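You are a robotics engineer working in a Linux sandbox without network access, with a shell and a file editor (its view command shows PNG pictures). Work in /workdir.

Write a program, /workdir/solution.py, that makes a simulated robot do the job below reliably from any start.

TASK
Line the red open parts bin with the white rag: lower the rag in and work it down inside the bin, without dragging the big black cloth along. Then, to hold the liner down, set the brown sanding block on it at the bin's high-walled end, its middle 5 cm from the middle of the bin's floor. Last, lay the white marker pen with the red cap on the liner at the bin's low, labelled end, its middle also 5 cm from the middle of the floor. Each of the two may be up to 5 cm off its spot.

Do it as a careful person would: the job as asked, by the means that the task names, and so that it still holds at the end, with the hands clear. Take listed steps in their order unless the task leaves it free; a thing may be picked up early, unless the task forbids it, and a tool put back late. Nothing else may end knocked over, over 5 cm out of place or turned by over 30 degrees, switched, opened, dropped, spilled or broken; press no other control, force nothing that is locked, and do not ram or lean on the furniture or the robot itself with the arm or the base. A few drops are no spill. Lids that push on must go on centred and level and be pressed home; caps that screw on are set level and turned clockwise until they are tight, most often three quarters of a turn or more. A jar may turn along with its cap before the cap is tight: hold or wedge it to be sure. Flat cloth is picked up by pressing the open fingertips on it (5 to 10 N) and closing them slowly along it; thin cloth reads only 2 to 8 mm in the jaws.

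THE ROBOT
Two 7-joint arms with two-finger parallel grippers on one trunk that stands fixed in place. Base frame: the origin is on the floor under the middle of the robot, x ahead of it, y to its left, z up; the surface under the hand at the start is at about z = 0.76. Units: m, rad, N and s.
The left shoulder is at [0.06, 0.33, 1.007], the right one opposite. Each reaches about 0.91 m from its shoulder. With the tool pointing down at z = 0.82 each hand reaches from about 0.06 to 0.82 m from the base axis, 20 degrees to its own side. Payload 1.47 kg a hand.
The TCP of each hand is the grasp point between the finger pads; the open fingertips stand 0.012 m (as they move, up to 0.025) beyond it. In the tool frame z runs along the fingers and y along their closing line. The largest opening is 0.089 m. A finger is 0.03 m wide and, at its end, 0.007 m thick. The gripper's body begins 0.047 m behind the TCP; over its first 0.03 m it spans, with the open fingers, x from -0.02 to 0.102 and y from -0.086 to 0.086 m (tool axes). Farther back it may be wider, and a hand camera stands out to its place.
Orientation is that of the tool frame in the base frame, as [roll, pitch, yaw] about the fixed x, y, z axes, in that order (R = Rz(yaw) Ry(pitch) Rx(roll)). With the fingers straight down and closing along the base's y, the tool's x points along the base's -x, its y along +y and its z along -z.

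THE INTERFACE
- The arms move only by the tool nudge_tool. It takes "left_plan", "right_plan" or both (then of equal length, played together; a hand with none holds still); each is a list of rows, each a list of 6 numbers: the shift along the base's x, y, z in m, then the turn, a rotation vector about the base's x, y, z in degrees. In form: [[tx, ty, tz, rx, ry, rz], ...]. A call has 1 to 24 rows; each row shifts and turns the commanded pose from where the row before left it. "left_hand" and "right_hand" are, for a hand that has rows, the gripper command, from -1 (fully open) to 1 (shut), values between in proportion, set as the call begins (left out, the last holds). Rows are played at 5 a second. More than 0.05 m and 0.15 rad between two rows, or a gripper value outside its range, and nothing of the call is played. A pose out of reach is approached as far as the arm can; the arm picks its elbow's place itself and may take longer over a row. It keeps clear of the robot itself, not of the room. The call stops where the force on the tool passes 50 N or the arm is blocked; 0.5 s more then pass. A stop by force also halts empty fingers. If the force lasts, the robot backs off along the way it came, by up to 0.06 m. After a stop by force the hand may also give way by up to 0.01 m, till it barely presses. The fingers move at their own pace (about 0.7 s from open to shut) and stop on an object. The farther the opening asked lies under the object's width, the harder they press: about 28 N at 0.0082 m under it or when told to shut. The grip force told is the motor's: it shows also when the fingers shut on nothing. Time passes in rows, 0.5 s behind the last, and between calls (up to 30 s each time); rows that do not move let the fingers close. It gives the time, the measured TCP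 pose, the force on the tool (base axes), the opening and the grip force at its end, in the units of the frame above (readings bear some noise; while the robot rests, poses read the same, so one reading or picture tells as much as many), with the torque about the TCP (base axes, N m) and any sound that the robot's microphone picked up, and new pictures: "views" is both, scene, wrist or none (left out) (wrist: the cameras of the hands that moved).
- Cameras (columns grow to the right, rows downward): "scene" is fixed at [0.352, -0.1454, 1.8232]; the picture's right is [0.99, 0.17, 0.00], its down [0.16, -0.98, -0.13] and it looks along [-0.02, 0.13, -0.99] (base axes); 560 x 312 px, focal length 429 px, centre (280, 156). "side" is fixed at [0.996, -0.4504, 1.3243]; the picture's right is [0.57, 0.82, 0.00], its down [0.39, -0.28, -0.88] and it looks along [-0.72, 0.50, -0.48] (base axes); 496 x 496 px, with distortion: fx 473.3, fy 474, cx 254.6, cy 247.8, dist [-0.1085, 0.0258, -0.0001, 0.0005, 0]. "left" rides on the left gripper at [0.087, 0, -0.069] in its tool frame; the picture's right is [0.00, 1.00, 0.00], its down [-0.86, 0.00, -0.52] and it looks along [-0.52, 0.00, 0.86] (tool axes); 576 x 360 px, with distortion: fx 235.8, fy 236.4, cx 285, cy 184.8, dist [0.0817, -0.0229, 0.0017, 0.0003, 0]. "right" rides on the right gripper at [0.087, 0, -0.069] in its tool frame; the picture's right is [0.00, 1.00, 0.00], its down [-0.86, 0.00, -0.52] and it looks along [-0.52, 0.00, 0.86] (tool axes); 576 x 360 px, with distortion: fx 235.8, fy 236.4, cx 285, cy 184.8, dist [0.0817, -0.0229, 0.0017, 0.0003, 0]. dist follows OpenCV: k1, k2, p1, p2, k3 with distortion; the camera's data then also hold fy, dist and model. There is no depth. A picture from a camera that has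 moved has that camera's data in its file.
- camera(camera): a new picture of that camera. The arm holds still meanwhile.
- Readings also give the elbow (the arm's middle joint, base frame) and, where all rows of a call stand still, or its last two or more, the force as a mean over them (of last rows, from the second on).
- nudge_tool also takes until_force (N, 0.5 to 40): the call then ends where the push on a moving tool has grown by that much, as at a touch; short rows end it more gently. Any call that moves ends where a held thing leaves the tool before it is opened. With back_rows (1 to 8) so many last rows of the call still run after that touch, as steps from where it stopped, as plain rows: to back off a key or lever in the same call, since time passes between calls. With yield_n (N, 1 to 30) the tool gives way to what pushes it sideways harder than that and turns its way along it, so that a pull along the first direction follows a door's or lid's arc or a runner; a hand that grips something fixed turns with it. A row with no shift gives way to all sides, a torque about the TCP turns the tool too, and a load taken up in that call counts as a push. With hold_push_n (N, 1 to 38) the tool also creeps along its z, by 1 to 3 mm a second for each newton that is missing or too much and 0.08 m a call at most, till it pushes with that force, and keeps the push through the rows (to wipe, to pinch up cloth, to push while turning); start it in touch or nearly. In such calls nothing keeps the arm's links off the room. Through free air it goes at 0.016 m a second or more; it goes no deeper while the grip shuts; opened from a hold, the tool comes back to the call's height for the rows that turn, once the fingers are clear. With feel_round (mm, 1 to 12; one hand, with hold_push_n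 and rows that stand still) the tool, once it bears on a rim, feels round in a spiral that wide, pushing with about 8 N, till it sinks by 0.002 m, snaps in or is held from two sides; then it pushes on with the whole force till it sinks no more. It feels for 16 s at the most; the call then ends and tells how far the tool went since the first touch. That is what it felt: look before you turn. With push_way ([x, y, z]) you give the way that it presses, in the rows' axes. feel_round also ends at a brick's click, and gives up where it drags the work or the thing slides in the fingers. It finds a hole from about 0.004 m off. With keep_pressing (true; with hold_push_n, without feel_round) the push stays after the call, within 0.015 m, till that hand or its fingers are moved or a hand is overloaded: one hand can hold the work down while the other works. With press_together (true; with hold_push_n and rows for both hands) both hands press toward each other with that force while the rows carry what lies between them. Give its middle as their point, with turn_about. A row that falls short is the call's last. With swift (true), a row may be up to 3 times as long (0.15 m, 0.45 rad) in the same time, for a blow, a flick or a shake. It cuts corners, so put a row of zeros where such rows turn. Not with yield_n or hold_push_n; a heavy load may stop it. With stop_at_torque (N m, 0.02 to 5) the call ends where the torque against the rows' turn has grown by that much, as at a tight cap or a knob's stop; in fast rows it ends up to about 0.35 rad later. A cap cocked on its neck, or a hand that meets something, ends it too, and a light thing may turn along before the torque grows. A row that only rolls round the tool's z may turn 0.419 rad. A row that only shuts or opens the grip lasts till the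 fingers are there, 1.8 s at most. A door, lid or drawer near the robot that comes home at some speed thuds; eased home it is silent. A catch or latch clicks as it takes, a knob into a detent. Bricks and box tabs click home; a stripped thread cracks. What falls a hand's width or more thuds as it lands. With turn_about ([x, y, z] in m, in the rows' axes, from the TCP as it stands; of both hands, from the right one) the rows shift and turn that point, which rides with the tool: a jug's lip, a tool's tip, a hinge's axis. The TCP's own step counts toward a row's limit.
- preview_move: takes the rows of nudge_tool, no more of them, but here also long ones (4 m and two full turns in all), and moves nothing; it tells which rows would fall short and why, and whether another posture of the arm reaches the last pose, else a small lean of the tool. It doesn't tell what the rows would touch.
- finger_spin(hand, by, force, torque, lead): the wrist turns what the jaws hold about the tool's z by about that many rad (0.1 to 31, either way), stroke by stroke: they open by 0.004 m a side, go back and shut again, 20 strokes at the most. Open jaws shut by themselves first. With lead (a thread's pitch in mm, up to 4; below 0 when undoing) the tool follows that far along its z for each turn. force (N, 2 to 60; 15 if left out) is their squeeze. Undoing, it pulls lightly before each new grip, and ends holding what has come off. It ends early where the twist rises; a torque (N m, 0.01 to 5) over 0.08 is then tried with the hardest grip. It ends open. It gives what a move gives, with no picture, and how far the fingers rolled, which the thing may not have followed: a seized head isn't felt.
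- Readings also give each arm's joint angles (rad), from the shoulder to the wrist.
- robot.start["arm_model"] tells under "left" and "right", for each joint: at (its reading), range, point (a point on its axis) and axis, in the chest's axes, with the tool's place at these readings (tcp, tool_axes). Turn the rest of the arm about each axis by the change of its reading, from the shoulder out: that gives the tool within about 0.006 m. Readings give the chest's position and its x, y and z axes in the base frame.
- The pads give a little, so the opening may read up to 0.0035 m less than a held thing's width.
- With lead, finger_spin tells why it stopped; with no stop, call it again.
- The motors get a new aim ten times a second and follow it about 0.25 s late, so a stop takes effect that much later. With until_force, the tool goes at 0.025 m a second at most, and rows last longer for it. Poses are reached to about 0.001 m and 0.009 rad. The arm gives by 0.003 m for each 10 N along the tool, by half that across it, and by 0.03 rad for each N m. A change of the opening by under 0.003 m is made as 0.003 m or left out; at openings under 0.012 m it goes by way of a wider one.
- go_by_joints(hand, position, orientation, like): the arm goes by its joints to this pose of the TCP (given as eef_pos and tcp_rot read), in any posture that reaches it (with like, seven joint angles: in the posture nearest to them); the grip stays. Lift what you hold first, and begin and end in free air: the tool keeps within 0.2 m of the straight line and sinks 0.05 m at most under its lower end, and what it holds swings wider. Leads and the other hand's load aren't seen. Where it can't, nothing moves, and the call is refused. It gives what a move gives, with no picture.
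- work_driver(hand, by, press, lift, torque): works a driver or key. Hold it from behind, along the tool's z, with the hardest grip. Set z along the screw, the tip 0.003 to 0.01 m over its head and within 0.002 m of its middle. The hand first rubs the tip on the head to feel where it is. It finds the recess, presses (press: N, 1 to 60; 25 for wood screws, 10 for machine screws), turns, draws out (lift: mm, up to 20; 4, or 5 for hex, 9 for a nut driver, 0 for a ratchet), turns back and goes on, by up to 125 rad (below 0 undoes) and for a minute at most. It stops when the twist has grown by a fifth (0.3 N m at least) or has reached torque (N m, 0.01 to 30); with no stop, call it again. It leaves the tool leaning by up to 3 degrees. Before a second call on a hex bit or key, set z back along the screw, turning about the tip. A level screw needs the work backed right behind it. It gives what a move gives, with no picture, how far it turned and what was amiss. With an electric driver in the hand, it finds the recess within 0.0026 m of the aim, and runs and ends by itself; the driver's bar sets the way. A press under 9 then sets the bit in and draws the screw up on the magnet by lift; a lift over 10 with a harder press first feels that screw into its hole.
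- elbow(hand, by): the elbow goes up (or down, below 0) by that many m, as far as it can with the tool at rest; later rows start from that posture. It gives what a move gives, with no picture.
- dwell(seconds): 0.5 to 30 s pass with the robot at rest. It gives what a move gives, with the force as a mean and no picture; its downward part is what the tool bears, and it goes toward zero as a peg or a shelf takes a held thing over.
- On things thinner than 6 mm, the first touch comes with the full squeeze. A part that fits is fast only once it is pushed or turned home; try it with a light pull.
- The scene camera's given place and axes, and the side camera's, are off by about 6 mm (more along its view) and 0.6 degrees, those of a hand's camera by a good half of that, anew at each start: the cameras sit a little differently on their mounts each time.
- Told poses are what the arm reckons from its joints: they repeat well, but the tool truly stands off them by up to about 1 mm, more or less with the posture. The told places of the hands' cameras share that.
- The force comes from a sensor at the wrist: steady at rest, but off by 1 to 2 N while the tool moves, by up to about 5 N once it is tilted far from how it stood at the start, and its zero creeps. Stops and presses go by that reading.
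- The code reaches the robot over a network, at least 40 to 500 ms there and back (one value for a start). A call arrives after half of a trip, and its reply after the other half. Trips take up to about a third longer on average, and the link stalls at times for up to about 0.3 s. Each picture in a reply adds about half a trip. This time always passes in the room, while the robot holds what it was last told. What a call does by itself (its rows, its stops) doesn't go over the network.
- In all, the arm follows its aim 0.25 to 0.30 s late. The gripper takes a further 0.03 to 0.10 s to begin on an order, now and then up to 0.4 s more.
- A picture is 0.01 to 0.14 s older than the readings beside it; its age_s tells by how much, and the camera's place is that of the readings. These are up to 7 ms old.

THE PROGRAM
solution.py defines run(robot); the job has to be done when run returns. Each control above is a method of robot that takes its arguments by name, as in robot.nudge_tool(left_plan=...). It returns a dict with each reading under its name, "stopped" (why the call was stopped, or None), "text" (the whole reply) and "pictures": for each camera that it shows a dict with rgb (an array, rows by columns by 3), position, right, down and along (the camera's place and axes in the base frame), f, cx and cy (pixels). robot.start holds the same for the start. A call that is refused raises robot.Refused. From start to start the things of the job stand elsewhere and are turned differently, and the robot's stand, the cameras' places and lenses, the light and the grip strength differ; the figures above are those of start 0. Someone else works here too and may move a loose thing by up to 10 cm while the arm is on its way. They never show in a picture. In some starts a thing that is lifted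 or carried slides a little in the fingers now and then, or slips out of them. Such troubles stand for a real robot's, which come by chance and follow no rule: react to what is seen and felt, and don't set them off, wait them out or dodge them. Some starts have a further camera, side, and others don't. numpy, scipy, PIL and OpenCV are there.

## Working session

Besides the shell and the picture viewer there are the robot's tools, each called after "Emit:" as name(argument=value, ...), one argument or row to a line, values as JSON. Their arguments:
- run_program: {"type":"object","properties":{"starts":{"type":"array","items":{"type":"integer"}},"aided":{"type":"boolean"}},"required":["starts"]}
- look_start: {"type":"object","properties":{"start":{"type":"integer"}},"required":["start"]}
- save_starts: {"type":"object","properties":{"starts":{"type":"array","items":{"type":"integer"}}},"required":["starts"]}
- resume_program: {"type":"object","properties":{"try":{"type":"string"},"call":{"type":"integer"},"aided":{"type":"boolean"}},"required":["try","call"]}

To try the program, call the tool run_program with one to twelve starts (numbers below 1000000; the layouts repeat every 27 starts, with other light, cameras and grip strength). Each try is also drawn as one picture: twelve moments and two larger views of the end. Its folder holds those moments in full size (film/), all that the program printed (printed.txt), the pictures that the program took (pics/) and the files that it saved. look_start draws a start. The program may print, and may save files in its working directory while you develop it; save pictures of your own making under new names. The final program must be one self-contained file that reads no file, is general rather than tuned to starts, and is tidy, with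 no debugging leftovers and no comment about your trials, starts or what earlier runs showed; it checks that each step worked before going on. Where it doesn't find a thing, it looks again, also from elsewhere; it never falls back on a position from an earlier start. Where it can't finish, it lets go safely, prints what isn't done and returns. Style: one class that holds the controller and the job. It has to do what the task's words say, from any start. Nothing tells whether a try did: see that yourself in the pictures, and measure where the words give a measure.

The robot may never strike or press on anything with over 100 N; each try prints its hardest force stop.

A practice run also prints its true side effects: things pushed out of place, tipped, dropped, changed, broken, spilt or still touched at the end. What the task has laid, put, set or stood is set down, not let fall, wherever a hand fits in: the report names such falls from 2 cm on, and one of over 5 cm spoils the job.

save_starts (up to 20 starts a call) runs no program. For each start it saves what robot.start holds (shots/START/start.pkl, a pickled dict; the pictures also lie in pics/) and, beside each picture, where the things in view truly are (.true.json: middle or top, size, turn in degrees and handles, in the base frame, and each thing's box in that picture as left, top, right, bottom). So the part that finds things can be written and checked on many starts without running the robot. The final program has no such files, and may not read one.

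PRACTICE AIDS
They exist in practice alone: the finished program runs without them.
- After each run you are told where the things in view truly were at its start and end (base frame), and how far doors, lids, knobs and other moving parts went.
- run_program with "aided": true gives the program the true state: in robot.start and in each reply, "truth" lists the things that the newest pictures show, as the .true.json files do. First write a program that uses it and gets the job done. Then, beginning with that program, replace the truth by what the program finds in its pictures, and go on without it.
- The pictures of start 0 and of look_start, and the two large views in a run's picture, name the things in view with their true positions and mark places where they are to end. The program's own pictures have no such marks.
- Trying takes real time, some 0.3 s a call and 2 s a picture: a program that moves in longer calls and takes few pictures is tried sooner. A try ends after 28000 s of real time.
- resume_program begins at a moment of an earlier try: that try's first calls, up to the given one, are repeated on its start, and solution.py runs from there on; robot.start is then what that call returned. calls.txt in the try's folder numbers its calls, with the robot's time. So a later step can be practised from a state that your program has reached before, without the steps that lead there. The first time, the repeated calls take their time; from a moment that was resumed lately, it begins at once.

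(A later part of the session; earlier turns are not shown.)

```bash
cd /workdir; cat dev/lay.py dev/fit_pose.py dev/sheet.py dev/crop.py dev/mont.py; cat solution.py; ls shots/0 shots/0/pics; cat shots/0/pics/*scene*.true.json | head -150
```

```text
import sys; sys.path.insert(0,'/workdir/dev')
from base import *
from geo import proj
def run(robot,flip,path,slides=()):
    b=B(robot); h='right'
    C=np.array([0.409,-0.095,0.76]); a=np.radians(-159+90); V=np.array([np.cos(a),np.sin(a),0]); U=np.array([V[1],-V[0],0]); Z=np.array([0,0,1.])
    def rep(look=False):
        b.cam('side'); t=b.T['white rag']; f=lambda q: np.round([(q-C)@U,(q-C)@V,q[2]-0.76],3).tolist()
        print(f(np.array(t['centre'])),[f(np.array(q)) for q in t['own_corners']],t['top_z'],t['lies_open'])
    def top():
        R=tool(111,-22); b.move(h,C+0.33*Z+0.02*V*0-R@np.array([0.087,0,-0.069]),R,views='wrist'); p=b.last['pictures'][h]
        u,v=np.meshgrid(np.linspace(-.066,.066,30),np.linspace(-.108,.108,50)); uv=proj(p,C+u[...,None]*U+v[...,None]*V+0.008*Z).round().astype(int)
        c=p['rgb'][uv[...,1].clip(0,359),uv[...,0].clip(0,575)].astype(float); print('cover',np.mean(c[...,1]>0.7*c[...,0]).round(2)); rep()
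    b.move('left',[0.25,0.3,1.3])
    yaw=201-180*flip; R=tool(yaw)
    P=lambda u,v,hh: C+u*U+v*V+(hh+0.025)*Z
    b.move(h,P(path[0][0],path[0][1],0.41),R,step=0.03)
    for i,q in enumerate(path):
        b.move(h,P(*q),step=0.015)
        if i>=2: rep()
    b.still(h,2,g=grip(0.02))
    b.move(h,P(q[0],q[1],0.17),step=0.02); b.still(h,1,g=grip(0.004))
    top()
    for s in slides:
        b.move(h,P(s[0],s[1],0.15),tool(111)); b.move(h,P(s[0],s[1],0.04),step=0.02); b.move(h,P(s[0],s[1],0.0),step=0.005,until_force=2.5)
        if len(s)>2:
            d=(s[2]*U+s[3]*V)/8; b.call(h,[list(d)+[0,0,(s[4] if len(s)>4 else 0)/8]]*8,hold_push_n=3)
        b.move(h,b.pos(h)+0.14*Z,step=0.03)
    if slides: top()
import numpy as np, sys
sys.path.insert(0,'/workdir/dev')
from base import tool
from scipy.optimize import differential_evolution
def seg(a,b,n=8): return np.linspace(a,b,n)
def tipz(gap):
    y=0.0355-(0.0889-gap)/2; return np.sqrt(0.055**2-y*y)-0.030
def hand(gap):
    a=np.arcsin((0.0355-(0.0889-gap)/2)/0.055)+np.radians(28); ey,ez=0.035+0.056*np.sin(a),-0.091+0.056*np.cos(a); t=tipz(gap); P=[]
    for s in(1,-1):
        for k in (1,-1):
            P+=[seg((k*.016,s*(gap/2+.007),t),(k*.016,s*(gap/2+.013),t-.012),2),seg((k*.016,s*(gap/2+.013),t-.012),(k*.012,s*(gap/2+.017),t-.046),4),
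                seg((k*.007,s*(gap/2+.017),t-.046),(k*.007,s*ey,ez),4),seg((k*.007,s*ey,ez),(k*.007,s*.05,-.09),4),
                seg((k*.02,s*.05,-.047),(k*.027,s*.05,-.09),4),seg((k*.027,s*.05,-.09),(k*.034,s*.04,-.155),5),seg((k*.025,s*.0,-.06),(k*.038,0,-.155),8)]
        C=[(.078,-.079),(.099,-.067),(.112,-.087),(.092,-.1)]
        for i in range(3): P.append(seg((C[i][0],s*.013,C[i][1]),(C[i+1][0],s*.013,C[i+1][1]),4))
        P+=[seg((.08,s*.005,-.085),(.035,s*.005,-.12)),seg((-.03,s*.016,-.083),(-.056,s*.016,-.083),4),seg((-.056,s*.016,-.083),(-.056,s*.016,-.12),6)]
    return np.vstack(P)
def box(P,lo,hi):
    d=np.maximum(np.array(lo)-P,P-np.array(hi)); return np.linalg.norm(np.maximum(d,0),axis=1)+np.minimum(d.max(1),0)
def clear(P):
    Q=P.copy(); Q[:,0]=abs(Q[:,0]); Q2=Q.copy(); Q2[:,0]-=0.004*np.clip(Q[:,2]/0.125,0,1)
    return np.minimum.reduce([box(Q2,(.068,-.1175,-1),(.2,.1175,.125)),box(Q,(-1,.111,-1),(.075,.3,.125)),box(Q,(-1,-.3,-1),(.075,-.111,.067)),box(Q,(.061,-.2,-1),(.2,-.111,.125))])
def pose(kind,x):
    head,lean,roll,off,u,v=x
    R=tool(head,lean); Ro=tool(head,0)
    from scipy.spatial.transform import Rotation as Rot
    Q=Rot.from_rotvec(Ro[:,0]*np.radians(roll)).as_matrix(); R=Q@R; Ro=Q@Ro
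    if kind=='block': gap,L,W,H,tiph=0.070,.055,.031,.015,-0.003
    else: gap,L,W,H,tiph=0.028,.0675,.009,.009,-0.005
    c=np.array([u,v,0.007+H+W*abs(np.sin(np.radians(roll)))*(kind=='block')])
    tip=c+off*Ro[:,0]-(tiph+0.016*abs(np.sin(np.radians(lean)))*(kind!='block'))*Ro[:,2] if kind=='block' else c+off*Ro[:,0]-(tiph+0.016*abs(np.sin(np.radians(lean))))*Ro[:,2]
    tcp=tip-tipz(gap)*R[:,2]
    Hh=tcp+hand(gap)@R.T
    O=c+np.array([[i*L,j*W,0] for i in(1,-1) for j in(1,-1)])@Ro.T
    return clear(Hh).min(),clear(O).min()
if __name__=='__main__':
  for kind,vs,hr,rm,om in (('block',(0.03,0.04,0.05),(-90,90),0.01,0.03),('block',(0.04,0.05),(-90,90),10,0.03),('block',(0.05,),(-90,90),15,0.025),('pen',(-0.04,-0.05,-0.06),(-90,90),25,0.02),('pen',(-0.05,),(-90,90),0.01,0.02),('pen',(-0.05,),(-90,90),25,0.001)):
    for v in vs:
        f=lambda x: -min(pose(kind,list(x)+[v])[0],pose(kind,list(x)+[v])[1]+0.003)
        r=differential_evolution(f,[hr,(-30,35),(-rm,rm),(-om,om),(-0.02,0.02)],seed=1,maxiter=40,popsize=12,polish=False)
        print(kind,v,np.round(r.x,3),np.round(pose(kind,list(r.x)+[v]),4),flush=True)
import sys,cv2,glob,numpy as np,os
# usage: sheet.py rundir cols scale pattern...
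d=sys.argv[1]; cols=int(sys.argv[2]); W=int(sys.argv[3]); fs=[]
for p in sys.argv[4:]: fs+=sorted(glob.glob(f'{d}/{p}' if '/' in p else f'{d}/pics/{p}.png'))
ims=[]
for f in fs:
    im=cv2.imread(f); k=W/im.shape[1]; im=cv2.resize(im,None,fx=k,fy=k,interpolation=cv2.INTER_AREA if k<1 else cv2.INTER_CUBIC)
    im=(255*(im/255.)**float(os.environ.get('G',1))).astype(np.uint8)
    cv2.putText(im,os.path.basename(f)[:-4],(5,16),0,0.55,(0,255,255),1); ims.append(im[:,:W])
rows=[]
for i in range(0,len(ims),cols):
    r=ims[i:i+cols]; H=max(x.shape[0] for x in r)
    r=[cv2.copyMakeBorder(x,0,H-x.shape[0],0,W-x.shape[1],0) for x in r]
    while len(r)<cols: r.append(np.zeros_like(r[0]))
    rows.append(np.hstack(r))
cv2.imwrite('/workdir/dev/m.png',np.vstack(rows))
import sys,cv2,glob,numpy as np,os
sys.path.insert(0,'/workdir/dev')
from geo import *
# crop.py rundir x,y,z halfsize cols W patterns
d=sys.argv[1]; P=np.array(eval(sys.argv[2])); hs=float(sys.argv[3]); cols=int(sys.argv[4]); W=int(sys.argv[5]); fs=[]
for p in sys.argv[6:]: fs+=sorted(glob.glob(f'{d}/pics/{p}.png'))
ims=[]
for f in fs:
    p=loadpic(f); c=proj(p,P); r=p['f']*hs/((P-p['position'])@p['along']); k=W/2/r
    M=np.array([[k,0,W/2-k*c[0]],[0,k,W/2-k*c[1]]])
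    im=cv2.warpAffine(p['rgb'][:,:,::-1],M,(W,W),flags=cv2.INTER_CUBIC)
    cv2.putText(im,os.path.basename(f)[:-4],(5,16),0,0.5,(0,255,255),1); ims.append(im)
while len(ims)%cols: ims.append(np.zeros_like(ims[0]))
cv2.imwrite('/workdir/dev/m.png',np.vstack([np.hstack(ims[i:i+cols]) for i in range(0,len(ims),cols)]))
import pickle,sys,cv2,numpy as np
cam=sys.argv[1]; ss=eval(sys.argv[2]); cols=int(sys.argv[3]); sc=float(sys.argv[4]) if len(sys.argv)>4 else 1
ims=[]
for s in ss:
    d=pickle.load(open(f'shots/{s}/start.pkl','rb'))['pictures']
    if cam not in d: continue
    im=d[cam]['rgb'][:,:,::-1].copy()
    im=cv2.resize(im,None,fx=sc,fy=sc,interpolation=cv2.INTER_CUBIC)
    cv2.putText(im,str(s),(5,20),0,0.7,(0,255,255),2); ims.append(im)
while len(ims)%cols: ims.append(np.zeros_like(ims[0]))
cv2.imwrite('dev/m.png',np.vstack([np.hstack(ims[i:i+cols]) for i in range(0,len(ims),cols)]))
import sys; sys.path.insert(0,'/workdir/dev')
import lay
def run(robot): lay.run(robot,0,[(-.02,-.15,.29),(-.02,-.09,.22),(-.01,-.02,.16),(.01,.08,.14),(.02,.125,.14),(.02,.075,.14),(.02,.05,.075)],[(.008,0.0,0,-0.035,-12),(0,0.05)])
shots/0:
pics
start.pkl

shots/0/pics:
000_left.json
000_left.png
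000_left.true.json
000_right.json
000_right.png
000_right.true.json
000_scene.json
000_scene.png
000_scene.true.json
000_side.json
000_side.png
000_side.true.json
{"time_s": 0.0, "things": [{"name": "white rag", "centre": [0.678, -0.035, 0.771], "corners": [[0.852, -0.116, 0.761], [0.788, 0.036, 0.763], [0.527, -0.022, 0.762], [0.545, -0.055, 0.761]], "top_z": 0.785, "own_corners": [[0.521, -0.034, 0.762], [0.6, -0.093, 0.761], [0.852, -0.116, 0.761], [0.735, 0.069, 0.761]], "lies_open": 0.9, "box": [353, 149, 480, 235]}, {"name": "red parts bin", "centre": [0.329, -0.041, 0.822], "size": [0.15, 0.235, 0.125], "yaw": -100.0, "tilt": 0, "foot_top_z": [0.76, 0.885], "handles": [[0.216, -0.022, 0.825]], "box": [216, 115, 336, 211]}, {"name": "sanding block", "centre": [0.519, -0.211, 0.775], "size": [0.11, 0.062, 0.03], "yaw": 15.0, "tilt": 0, "foot_top_z": [0.76, 0.79], "box": [318, 233, 367, 265]}, {"name": "reject bin", "top": [0.329, -0.041, 0.764], "size": [0.136, 0.221], "yaw": -100.0}, {"name": "marker pen", "centre": [0.278, 0.226, 0.769], "size": [0.135, 0.02, 0.018], "yaw": 146.0, "tilt": 0, "foot_top_z": [0.76, 0.778], "box": [253, 43, 296, 83]}, {"name": "sander lever", "centre": [0.58, -0.421, 0.867], "moves": "turns", "axis": [-1.0, 0.0, 0.0], "pivot": [0.58, -0.472, 0.857], "now": -11.0, "shut_open": [-11.0, 1.0]}, {"name": "air sander", "centre": [0.58, -0.434, 0.818], "size": [0.159, 0.111, 0.084], "yaw": -90.0, "tilt": 0, "foot_top_z": [0.776, 0.86]}]}
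```

View /workdir/start0/pics/000_scene.png

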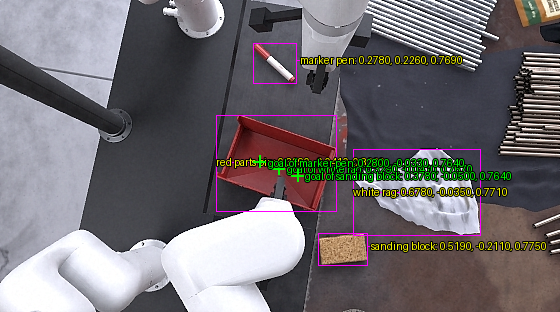

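View /workdir/start0/pics/000_side.png

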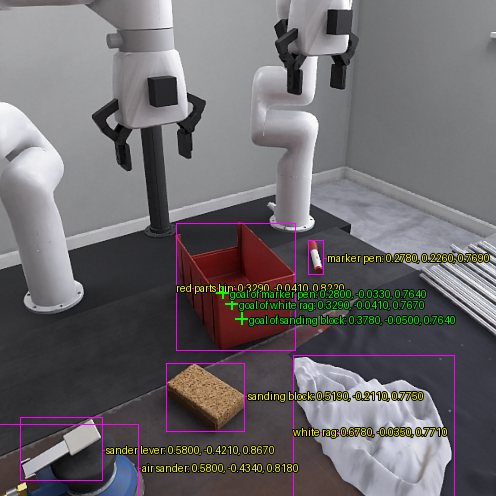

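```bash
cd /workdir; python3 dev/mont.py scene "range(0,24)" 4 0.9; for r in runs/*; do echo $r $(ls $r/pics/*.png 2>/dev/null | wc -l); done
```

```text
runs/003_start0 18
runs/004_start0 7
runs/005_start0 18
runs/006_start1 13
runs/007_start1 11
runs/008_start1 17
runs/009_start0 10
runs/010_start1 30
runs/011_start1 33
runs/012_start1 10
runs/013_start1 10
runs/014_start1 10
```

View /workdir/dev/m.png

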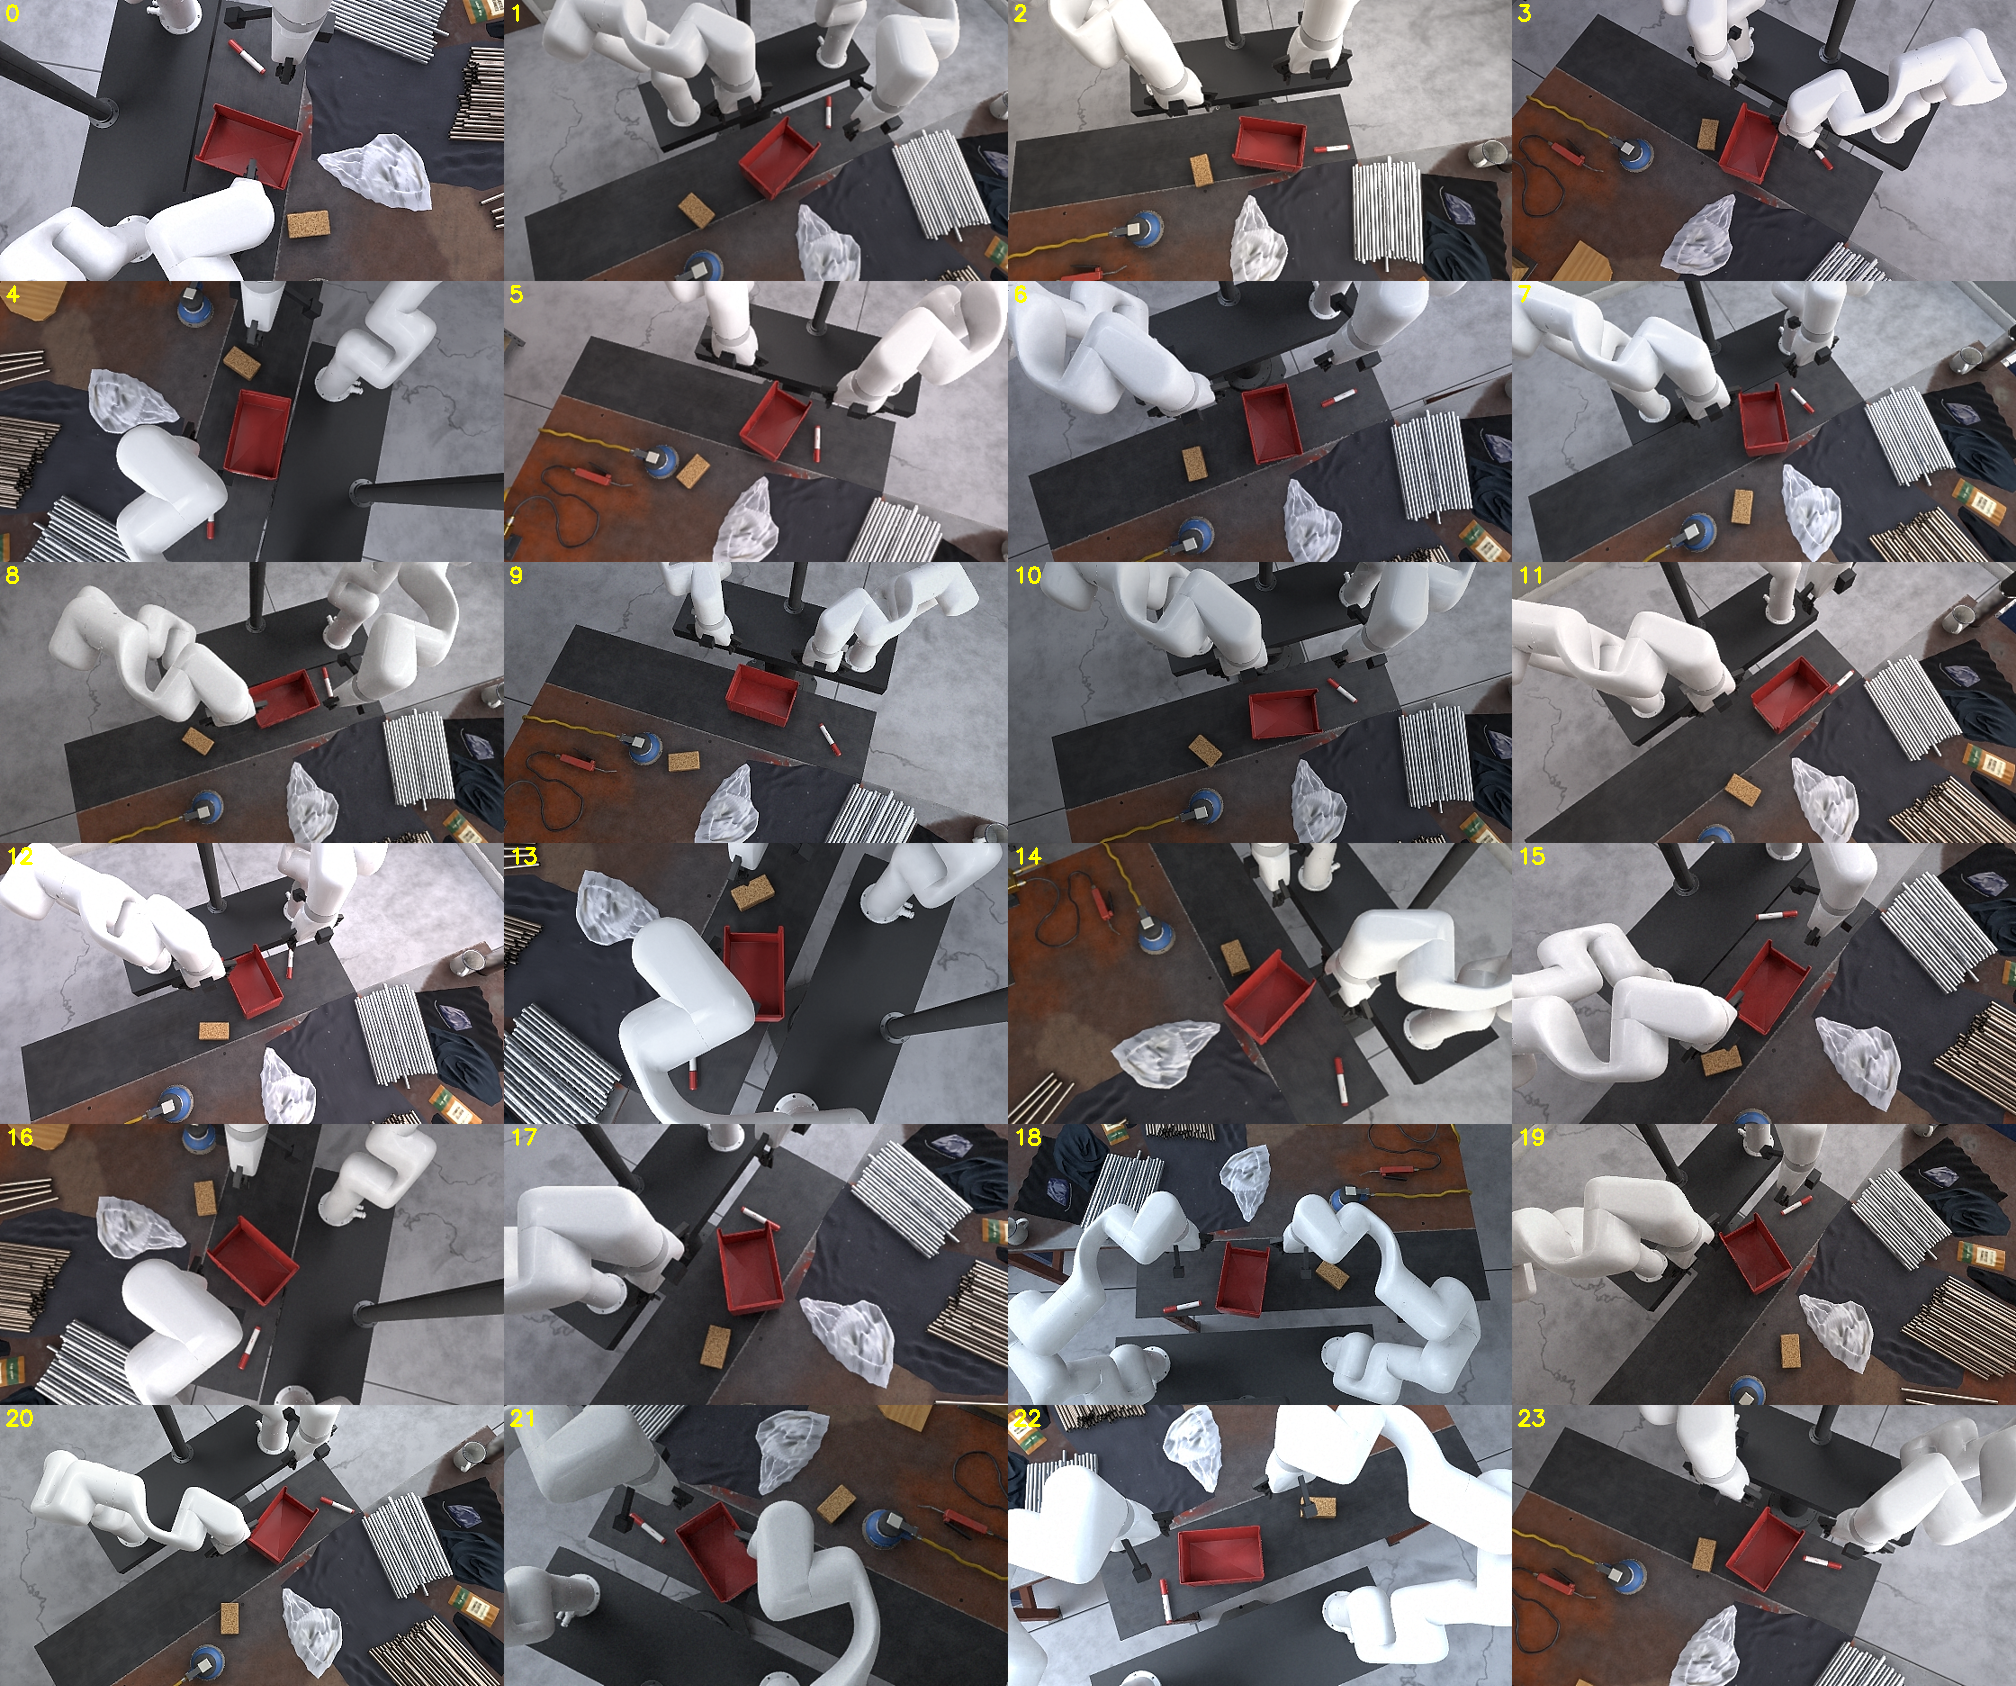

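```bash
cd /workdir; ls runs/011_start1/pics/*.png runs/013_start1/pics/*.png runs/006_start1/pics/*.png| xargs -n1 basename | tr '\n' ' '; python3 dev/sheet.py runs/011_start1 4 480 '*right' '*left'; cat runs/011_start1/printed.txt | head -50; ls runs/011_start1
```

```text
000_left.png 000_right.png 000_scene.png 000_side.png 009_right.png 010_side.png 014_right.png 018_right.png 020_side.png 021_right.png 022_side.png 023_right.png 025_side.png 072_side.png 079_side.png 083_side.png 086_side.png 090_side.png 097_side.png 100_side.png 104_side.png 108_side.png 109_right.png 110_side.png 113_side.png 115_side.png 116_right.png 117_side.png 118_right.png 120_side.png 123_left.png 125_left.png 127_left.png 128_left.png 130_side.png 131_left.png 132_side.png 135_side.png 137_side.png 138_left.png 139_side.png 140_left.png 141_side.png 143_left.png 143_scene.png 144_side.png 025_right.png 033_side.png 036_side.png 038_side.png 040_side.png 043_side.png 048_right.png 049_side.png 063_right.png 064_side.png  t=103.0 right p=[0.4631, -0.4062, 0.8899] F=[-0.3, 0.2, 0.2] gap=0.0885 gf=0.1 stop=None q=[0.39, -0.3, -0.66, 2.64, 0.08, 0.48, -0.76]
 t=105.3 right p=[0.4635, -0.4065, 0.7917] F=[0.2, 0.6, 0.2] gap=0.0885 gf=0.1 stop=None q=[0.7, 0.12, -0.85, 2.6, 1.05, 0.31, -1.54]
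 t=107.2 right p=[0.4634, -0.4064, 0.7916] F=[0.2, 0.2, 0.3] gap=0.062 gf=25.0 stop=None q=[0.7, 0.12, -0.85, 2.6, 1.04, 0.31, -1.54]
 t=108.3 right p=[0.4635, -0.4067, 0.801] F=[0.2, 0.2, -0.2] gap=0.062 gf=24.9 stop=None q=[0.72, 0.06, -0.88, 2.62, 0.92, 0.3, -1.44]
 t=109.7 right p=[0.4638, -0.4071, 0.8013] F=[0.0, 0.1, -0.6] gap=0.062 gf=24.9 stop=None q=[0.72, 0.06, -0.89, 2.62, 0.92, 0.3, -1.44]
[0.0, 0.03, -0.66] [0.0, -0.04, -0.02]
sanding block [0.079, 0.312, 0.025] 24.0 0 [0.77, 0.8] [0.409, -0.095, 0.823] -159.0
 t=111.4 right p=[0.4629, -0.406, 0.8207] F=[0.0, 0.0, -0.4] gap=0.062 gf=24.6 stop=None q=[0.71, -0.06, -0.91, 2.66, 0.58, 0.28, -1.18]
 t=112.8 right p=[0.4632, -0.406, 0.8207] F=[0.1, -0.1, -0.5] gap=0.062 gf=25.0 stop=None q=[0.71, -0.06, -0.91, 2.66, 0.59, 0.28, -1.18]
[-0.05, -0.11, -0.42] [0.02, 0.0, 0.02]
sanding block [0.079, 0.311, 0.044] 24.0 0 [0.789, 0.819] [0.409, -0.095, 0.823] -159.0
 t=115.0 right p=[0.4633, -0.4074, 0.8513] F=[0.1, 0.1, -0.7] gap=0.062 gf=24.3 stop=None q=[0.58, -0.2, -0.85, 2.67, 0.21, 0.34, -0.88]
 t=116.4 right p=[0.4634, -0.4073, 0.8513] F=[0.1, 0.3, -0.6] gap=0.062 gf=24.9 stop=None q=[0.58, -0.2, -0.85, 2.67, 0.21, 0.34, -0.88]
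[0.08, 0.1, -0.7] [-0.03, -0.02, -0.01]
sanding block [0.079, 0.312, 0.075] 24.0 0 [0.82, 0.85] [0.409, -0.095, 0.823] -159.0
 t=120.8 right p=[0.4639, -0.407, 0.9917] F=[0.1, 0.0, -0.2] gap=0.0168 gf=2.8 stop=stopped in row 14 (right hand): the held thing left the tool; the commanded pose is now the measured one q=[0.34, -0.49, -0.56, 2.47, -0.07, 0.81, -0.59]
 t=122.3 right p=[0.4638, -0.4071, 0.9915] F=[0.2, 0.1, 0.1] gap=0.0 gf=18.7 stop=None q=[0.34, -0.49, -0.56, 2.47, -0.07, 0.81, -0.59]
[0.09, 0.06, 0.02] [-0.01, 0.02, -0.01]
sanding block [0.085, 0.32, 0.015] 14.0 0 [0.76, 0.79] [0.409, -0.095, 0.823] -159.0
 t=124.2 right p=[0.4639, -0.4069, 0.8903] F=[0.3, 0.1, 0.1] gap=0.0885 gf=0.1 stop=None q=[0.43, -0.31, -0.7, 2.63, 0.05, 0.48, -0.74]
 t=126.5 right p=[0.4632, -0.4066, 0.7918] F=[-0.4, -0.2, 0.8] gap=0.0885 gf=0.0 stop=None q=[0.78, 0.13, -0.93, 2.6, 1.07, 0.32, -1.56]
 t=128.1 right p=[0.4627, -0.4067, 0.7923] F=[-0.1, -0.2, 0.4] gap=0.0644 gf=24.4 stop=None q=[0.78, 0.12, -0.93, 2.6, 1.06, 0.32, -1.55]
 t=129.2 right p=[0.4634, -0.4069, 0.8005] F=[-0.3, -0.5, -0.1] gap=0.0644 gf=24.5 stop=None q=[0.81, 0.08, -0.97, 2.62, 0.95, 0.3, -1.46]
 t=130.6 right p=[0.4635, -0.407, 0.8005] F=[-0.2, -0.3, 0.0] gap=0.0644 gf=25.0 stop=None q=[0.81, 0.08, -0.97, 2.62, 0.95, 0.3, -1.46]
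[-0.27, -0.47, -0.08] [0.03, -0.03, 0.0]
sanding block [0.086, 0.31, 0.023] 20.0 0 [0.768, 0.798] [0.409, -0.095, 0.823] -159.0
 t=132.5 right p=[0.4637, -0.4061, 0.8217] F=[0.2, -0.1, 0.0] gap=0.064 gf=24.5 stop=None q=[0.85, -0.08, -1.06, 2.66, 0.52, 0.27, -1.12]
 t=134.0 right p=[0.4637, -0.4064, 0.8217] F=[0.3, 0.1, -0.1] gap=0.064 gf=24.8 stop=None q=[0.85, -0.08, -1.06, 2.66, 0.52, 0.27, -1.13]
[0.15, -0.11, -0.1] [-0.02, 0.03, 0.0]
sanding block [0.085, 0.31, 0.044] 20.0 0 [0.789, 0.819] [0.409, -0.095, 0.823] -159.0
 t=135.9 right p=[0.4632, -0.4064, 0.8512] F=[-0.2, -0.1, -0.5] gap=0.064 gf=24.5 stop=None q=[0.61, -0.21, -0.88, 2.67, 0.18, 0.34, -0.85]
 t=137.4 right p=[0.4632, -0.4064, 0.8509] F=[-0.4, -0.3, -0.6] gap=0.064 gf=24.0 stop=None q=[0.62, -0.21, -0.88, 2.67, 0.18, 0.34, -0.86]
[-0.31, -0.09, -0.5] [0.05, -0.08, -0.01]
sanding block [0.086, 0.31, 0.074] 20.0 0 [0.818, 0.849] [0.409, -0.095, 0.823] -159.0
 t=141.7 right p=[0.4633, -0.4066, 0.9927] F=[-0.2, -0.2, -0.4] gap=0.064 gf=24.7 stop=None q=[0.38, -0.51, -0.61, 2.47, -0.11, 0.82, -0.56]
 t=143.1 right p=[0.4633, -0.4067, 0.992] F=[-0.4, 0.0, -0.3] gap=0.064 gf=24.0 stop=None q=[0.38, -0.51, -0.61, 2.47, -0.11, 0.81, -0.56]
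[-0.29, -0.09, -0.51] [0.0, -0.07, -0.02]
sanding block [0.086, 0.31, 0.214] 20.0 0 [0.959, 0.99] [0.409, -0.095, 0.823] -159.0
 t=145.8 right p=[0.4422, -0.1393, 0.9576] F=[-0.2, -0.1, -0.5] gap=0.064 gf=24.9 stop=None q=[0.22, -0.28, 0.35, 2.42, -0.26, 0.8, 1.1]
sanding block [0.002, 0.035, 0.181] -26.0 0 [0.925, 0.956] [0.409, -0.095, 0.823] -159.0
 t=151.7 right p=[0.4415, -0.1377, 0.8495] F=[-0.4, 0.2, 0.2] gap=0.064 gf=24.3 stop=None q=[0.14, -0.05, 0.4, 2.54, -0.55, 0.5, 1.38]
sanding block [0.001, 0.034, 0.072] -26.0 0 [0.817, 0.847] [0.409, -0.095, 0.823] -159.0
 t=155.4 right p=[0.4422, -0.138, 0.8031] F=[-0.3, 0.2, 1.3] gap=0.0636 gf=22.8 stop=stopped in row 12 (right hand): the force on the tool changed by as much as was asked; the commanded pose now lies on the row's line, as far along as the tool got q=[0.13, 0.1, 0.37, 2.53, -0.81, 0.42, 1.61]
sanding block [0.002, 0.034, 0.028] -24.0 5 [0.767, 0.808] [0.409, -0.095, 0.823] -159.0
 t=157.4 right p=[0.4418, -0.1386, 0.8027] F=[-0.3, 0.0, 0.3] gap=0.069 gf=0.0 stop=None q=[0.13, 0.1, 0.37, 2.53, -0.82, 0.42, 1.62]
sanding block [0.001, 0.034, 0.028] -24.0 7 [0.768, 0.808] [0.409, -0.095, 0.823] -159.0
 t=161.1 right p=[0.4415, -0.1388, 0.958] F=[-0.2, 0.0, 0.2] gap=0.069 gf=0.0 stop=None q=[0.21, -0.28, 0.35, 2.42, -0.26, 0.8, 1.11]
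sanding block [0.001, 0.034, 0.029] -24.0 7 [0.768, 0.809] [0.409, -0.095, 0.823] -159.0
 t=164.2 right p=[0.3498, -0.3999, 1.1001] F=[-1.1, -0.5, 0.4] gap=0.0686 gf=0.1 stop=None q=[0.19, -0.64, -0.29, 2.19, -0.16, 1.56, -0.04]
 t=167.0 left p=[0.3005, 0.2003, 1.1497] F=[-0.2, -0.6, -0.3] gap=0.0889 gf=0.0 stop=None q=[0.4, -0.64, 0.06, 2.07, 0.03, 1.7, -1.47]
calls.txt
film
film.png
pics
printed.txt
solution.py
```

View /workdir/dev/m.png

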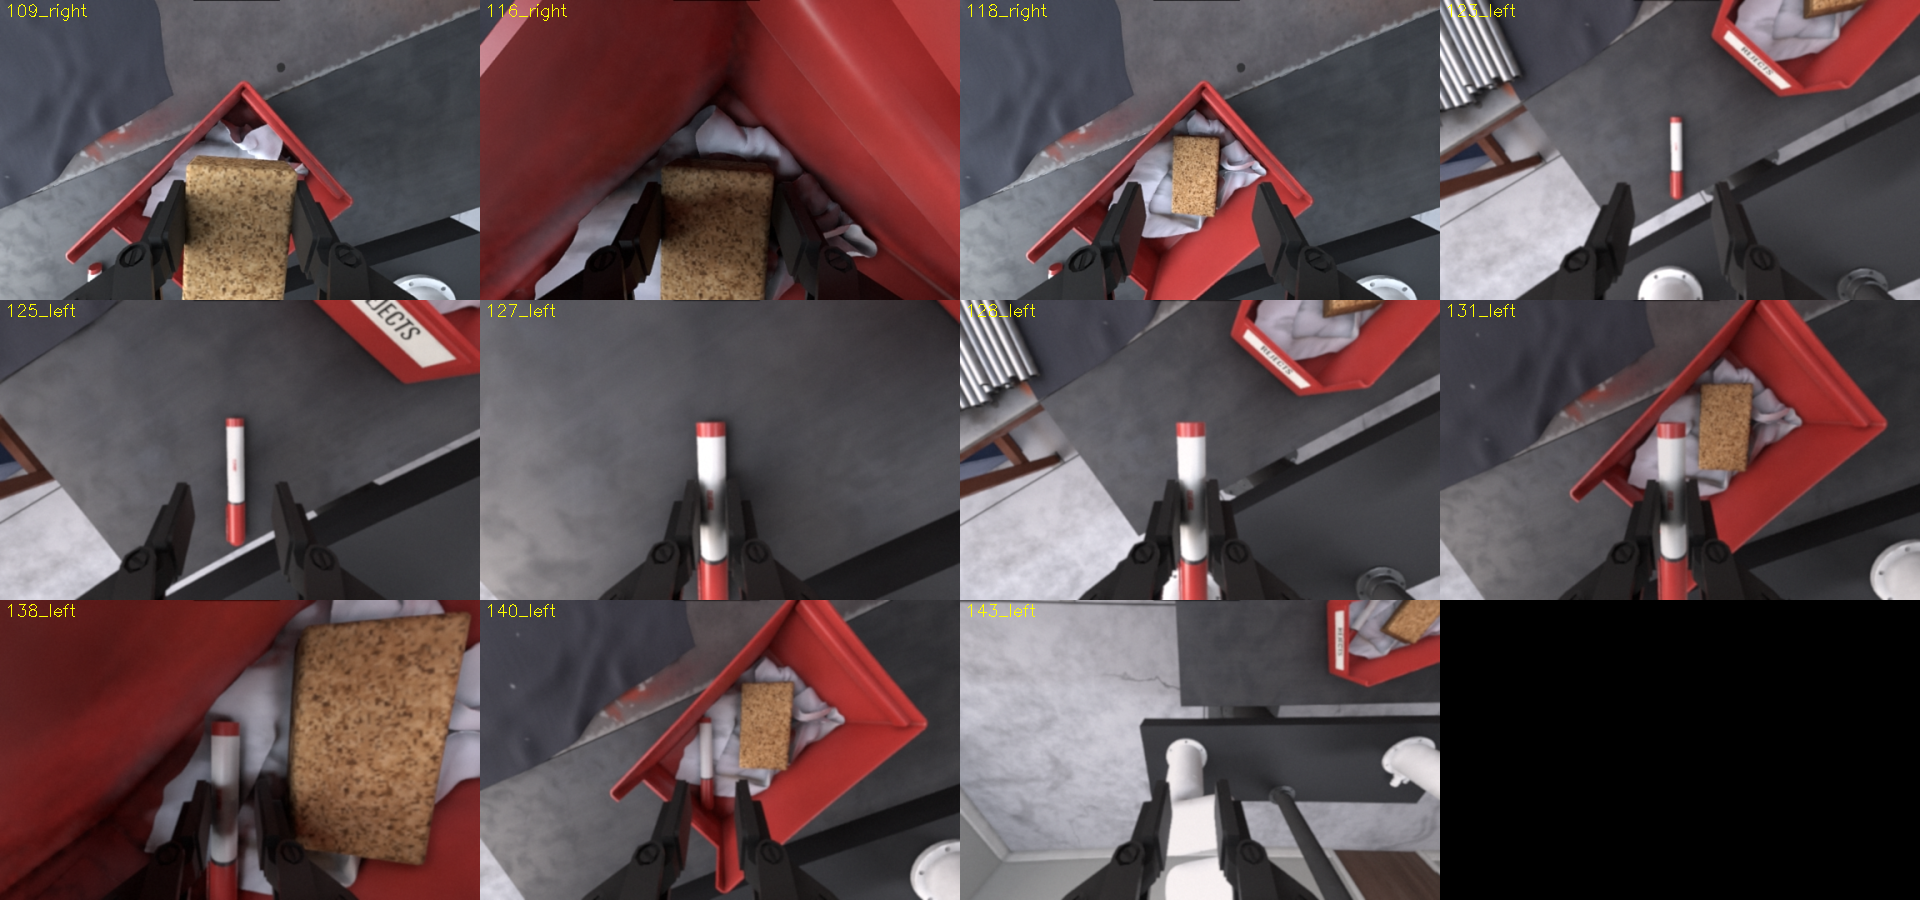

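```bash
cd /workdir; cat runs/006_start1/solution.py; cat runs/006_start1/printed.txt | cut -c1-220; echo; cat runs/011_start1/solution.py
```

```text
import sys; sys.path.insert(0,'/workdir/dev')
from base import *
def run(robot):
    b=B(robot)
    c=np.array(b.T['white rag']['centre']); h='right'
    def rep():
        b.cam('side'); t=b.T['white rag']; print(t['centre'],t['own_corners'],t['top_z'],t['lies_open'], b.T.get('black work cloth',{}).get('own_corners'))
    b.move('left',[0.3,0.42,1.15])
    p=c+[-0.04,-0.055,0]
    b.move(h,[p[0],p[1],0.95],tool(180),g=grip(0.02))
    b.move(h,[p[0],p[1],0.80],tool(180))
    b.move(h,[p[0],p[1],0.76],until_force=3,step=0.005)
    b.still(h,2,hold_push_n=4)
    b.call(h,[[0,-0.006,0,0,0,0]]*8,hold_push_n=4); b.log(h)
    b.move(h,b.pos(h)+[0,0,0.15],views='wrist'); rep()
    t=b.T['white rag']; tip=np.array(t['own_corners'][0]); c=np.array(t['centre'])
    d=(c-tip); d[2]=0; d/=np.linalg.norm(d); p=tip+0.045*d; yaw=np.degrees(np.arctan2(d[1],d[0]))
    b.move(h,[p[0],p[1],0.9],tool(yaw+90),g=grip(0.045))
    b.move(h,[p[0],p[1],0.80])
    b.move(h,[p[0],p[1],0.76],until_force=4,step=0.005,views='wrist')
    b.still(h,2,hold_push_n=5)
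    b.still(h,2,g=1,hold_push_n=5)
    b.move(h,[p[0],p[1],0.85],step=0.01,views='wrist'); rep()
    b.move(h,[p[0],p[1],1.0],step=0.02,views='wrist'); rep()
    b.move(h,[p[0]-0.03,p[1],1.2],step=0.02,views='wrist'); rep()
 t=3.5 left p=[0.3002, 0.4196, 1.1503] F=[0.0, 0.0, -0.2] gap=0.0889 gf=0.1 stop=None q=[0.45, -0.81, -0.42, 2.09, -0.31, 1.81, -3.06]
 t=6.5 right p=[0.6882, -0.141, 0.9494] F=[0.7, 0.3, -0.6] gap=0.0195 gf=0.0 stop=None q=[0.65, 0.79, -0.65, 1.08, 0.44, 1.41, -3.06]
 t=8.1 right p=[0.6877, -0.1393, 0.8016] F=[-0.1, 0.6, 0.6] gap=0.0195 gf=0.1 stop=None q=[0.6, 0.88, -0.46, 1.31, 0.4, 1.05, -3.06]
 t=10.0 right p=[0.6879, -0.1402, 0.7865] F=[0.1, 0.1, 1.5] gap=0.0195 gf=0.0 stop=stopped in row 5 (right hand): the force on the tool changed by as much as was asked; the commanded pose now lies on the row's line, as f
 t=11.3 right p=[0.6882, -0.14, 0.7863] F=[-0.3, -0.3, 3.2] gap=0.0195 gf=0.1 stop=None q=[0.59, 0.9, -0.44, 1.31, 0.41, 1.02, -3.06]
 t=13.7 right p=[0.6884, -0.1869, 0.7865] F=[0.5, 0.5, 4.9] gap=0.0195 gf=0.0 stop=None q=[0.45, 0.83, -0.32, 1.4, 0.29, 0.96, -3.08]
 t=15.5 right p=[0.6878, -0.1877, 0.934] F=[-0.2, -0.1, 0.6] gap=0.0195 gf=0.1 stop=None q=[0.38, 0.65, -0.24, 1.23, 0.15, 1.27, -3.0]
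[0.727, -0.133, 0.77] [[0.569, -0.136, 0.761], [0.65, -0.193, 0.761], [0.902, -0.21, 0.761], [0.781, -0.028, 0.761]] 0.785 0.9 [[0.501, 0.34, 0.761], [0.555, -0.086, 0.761], [1.183, -0.01, 0.761], [1.175, 0.348, 0.761]]
 t=19.4 right p=[0.6131, -0.1348, 0.9] F=[0.2, -0.5, 0.3] gap=0.0449 gf=0.0 stop=None q=[0.76, 0.5, -0.52, 1.63, 0.28, 1.08, -1.42]
 t=21.6 right p=[0.6138, -0.1345, 0.801] F=[-0.1, -0.1, 0.4] gap=0.0449 gf=0.0 stop=None q=[0.71, 0.64, -0.44, 1.71, 0.34, 0.87, -1.46]
 t=23.6 right p=[0.6146, -0.135, 0.785] F=[0.2, -0.2, 1.6] gap=0.0449 gf=0.1 stop=stopped in row 6 (right hand): the force on the tool changed by as much as was asked; the commanded pose now lies on the row's line, as fa
 t=25.0 right p=[0.6146, -0.1348, 0.7848] F=[0.3, -0.5, 3.4] gap=0.0449 gf=0.9 stop=None q=[0.72, 0.67, -0.45, 1.71, 0.37, 0.84, -1.48]
 t=27.6 right p=[0.6151, -0.1344, 0.787] F=[0.4, -0.1, 5.0] gap=0.0039 gf=24.9 stop=None q=[0.72, 0.67, -0.45, 1.72, 0.37, 0.83, -1.48]
 t=30.6 right p=[0.6125, -0.1362, 0.8467] F=[-0.1, 0.1, -0.1] gap=0.0023 gf=24.5 stop=None q=[0.73, 0.56, -0.48, 1.69, 0.3, 0.96, -1.44]
[0.699, -0.134, 0.788] [[0.603, -0.138, 0.803], [0.633, -0.195, 0.816], [0.867, -0.212, 0.76], [0.746, -0.032, 0.761]] 0.837 0.8 [[0.501, 0.34, 0.761], [0.555, -0.086, 0.761], [1.183, -0.01, 0.761], [1.175, 0.348, 0.761]
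 t=33.7 right p=[0.6142, -0.136, 0.9994] F=[-0.4, 0.3, 0.0] gap=0.0023 gf=25.1 stop=None q=[0.74, 0.44, -0.52, 1.43, 0.22, 1.34, -1.38]
[0.643, -0.133, 0.884] [[0.604, -0.138, 0.956], [0.636, -0.192, 0.962], [0.754, -0.195, 0.763], [0.613, -0.048, 0.821]] 0.99 0.39 [[0.501, 0.34, 0.761], [0.555, -0.086, 0.761], [1.183, -0.01, 0.761], [1.175, 0.348, 0.761
 t=37.6 right p=[0.5847, -0.1352, 1.1923] F=[-0.4, -0.3, -0.1] gap=0.0023 gf=25.0 stop=None q=[0.47, 0.68, -0.42, 0.4, 0.3, 2.09, -1.31]
[0.592, -0.133, 1.071] [[0.575, -0.136, 1.149], [0.595, -0.193, 1.151], [0.601, -0.211, 0.899], [0.561, -0.033, 1.019]] 1.182 0.14 [[0.501, 0.34, 0.761], [0.555, -0.086, 0.761], [1.183, -0.01, 0.761], [1.175, 0.348, 0.76

import sys; sys.path.insert(0,'/workdir/dev')
from base import *
def tipz(gap):
    y=0.0355-(0.0889-gap)/2; return np.sqrt(0.055**2-y*y)-0.030
def run(robot):
    b=B(robot); h='right'
    C=np.array([0.409,-0.095,0.76]); a=np.radians(-159+90); V=np.array([np.cos(a),np.sin(a),0]); U=np.array([V[1],-V[0],0]); Z=np.array([0,0,1.])
    def rep(n):
        b.cam('side'); t=b.T[n]; f=lambda q: np.round([(q-C)@U,(q-C)@V,q[2]-0.76],3).tolist()
        print(n,f(np.array(t['centre'])),t['yaw'],t['tilt'],t['foot_top_z'], b.T['red parts bin']['centre'],b.T['red parts bin']['yaw'])
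    X=lambda hd: np.array([np.cos(np.radians(hd)),np.sin(np.radians(hd)),0])
    # block
    R=tool(24,-20); c=np.array([0.447,-0.414,0.775]); p=c+0.025*X(24)-0.003*Z-tipz(0.062)*R[:,2]
    for k in range(3):
        b.move(h,p+0.1*Z,R,g=-1); b.move(h,p,step=0.015); b.still(h,3,g=1)
        for dz in (0.01,0.03,0.06,0.2):
            b.move(h,p+dz*Z,step=0.01); b.still(h,3); print(b.last[h+'_mean force'],b.last[h+'_moment']); rep('sanding block')
            if b.last[h+'_finger_gap']<0.04: break
        else: break
    hd=-159+137; R=tool(hd,-20); c=C+0.04*V-0.002*U+0.022*Z; p=c+0.025*X(hd)-0.003*Z-tipz(0.062)*R[:,2]
    b.move(h,p+0.16*Z,R,views='wrist'); rep('sanding block')
    b.move(h,p+0.05*Z,step=0.01,until_force=4); rep('sanding block')
    b.move(h,p-0.01*Z,step=0.005,until_force=4); rep('sanding block')
    b.still(h,2,g=grip(0.069),views='wrist'); rep('sanding block')
    b.move(h,p+0.16*Z,step=0.015,views='wrist'); rep('sanding block')
    b.move(h,[0.35,-0.4,1.1],tool(0))
    h='left'
    R=tool(-30,-20); c=np.array([0.3,0.176,0.769]); p=c+0.02*X(-30)+0.0005*Z-tipz(0.02)*R[:,2]
    b.move(h,[0.3,0.2,1.15],tool(-110))
    b.move(h,p+0.2*Z,R,g=grip(0.05),views='wrist'); b.move(h,p+0.08*Z,views='wrist'); b.move(h,p,step=0.015); b.still(h,3,g=1,views='wrist')
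    b.move(h,p+0.2*Z,step=0.02,views='wrist'); rep('marker pen')
    hd=-159+136; R=tool(hd,-20); c=C-0.05*V-0.005*U+0.016*Z; p=c+0.02*X(hd)-tipz(0.02)*R[:,2]
    b.move(h,p+0.16*Z,R,views='wrist'); rep('marker pen')
    b.move(h,p+0.05*Z,step=0.01,until_force=4); rep('marker pen')
    b.move(h,p-0.01*Z,step=0.005,until_force=3); rep('marker pen')
    b.still(h,2,g=grip(0.028),views='wrist'); rep('marker pen')
    b.move(h,p+0.16*Z,step=0.015,views='wrist'); rep('marker pen')
    b.move(h,[0.3,0.3,1.2],tool(0),views='both'); rep('sanding block')
```

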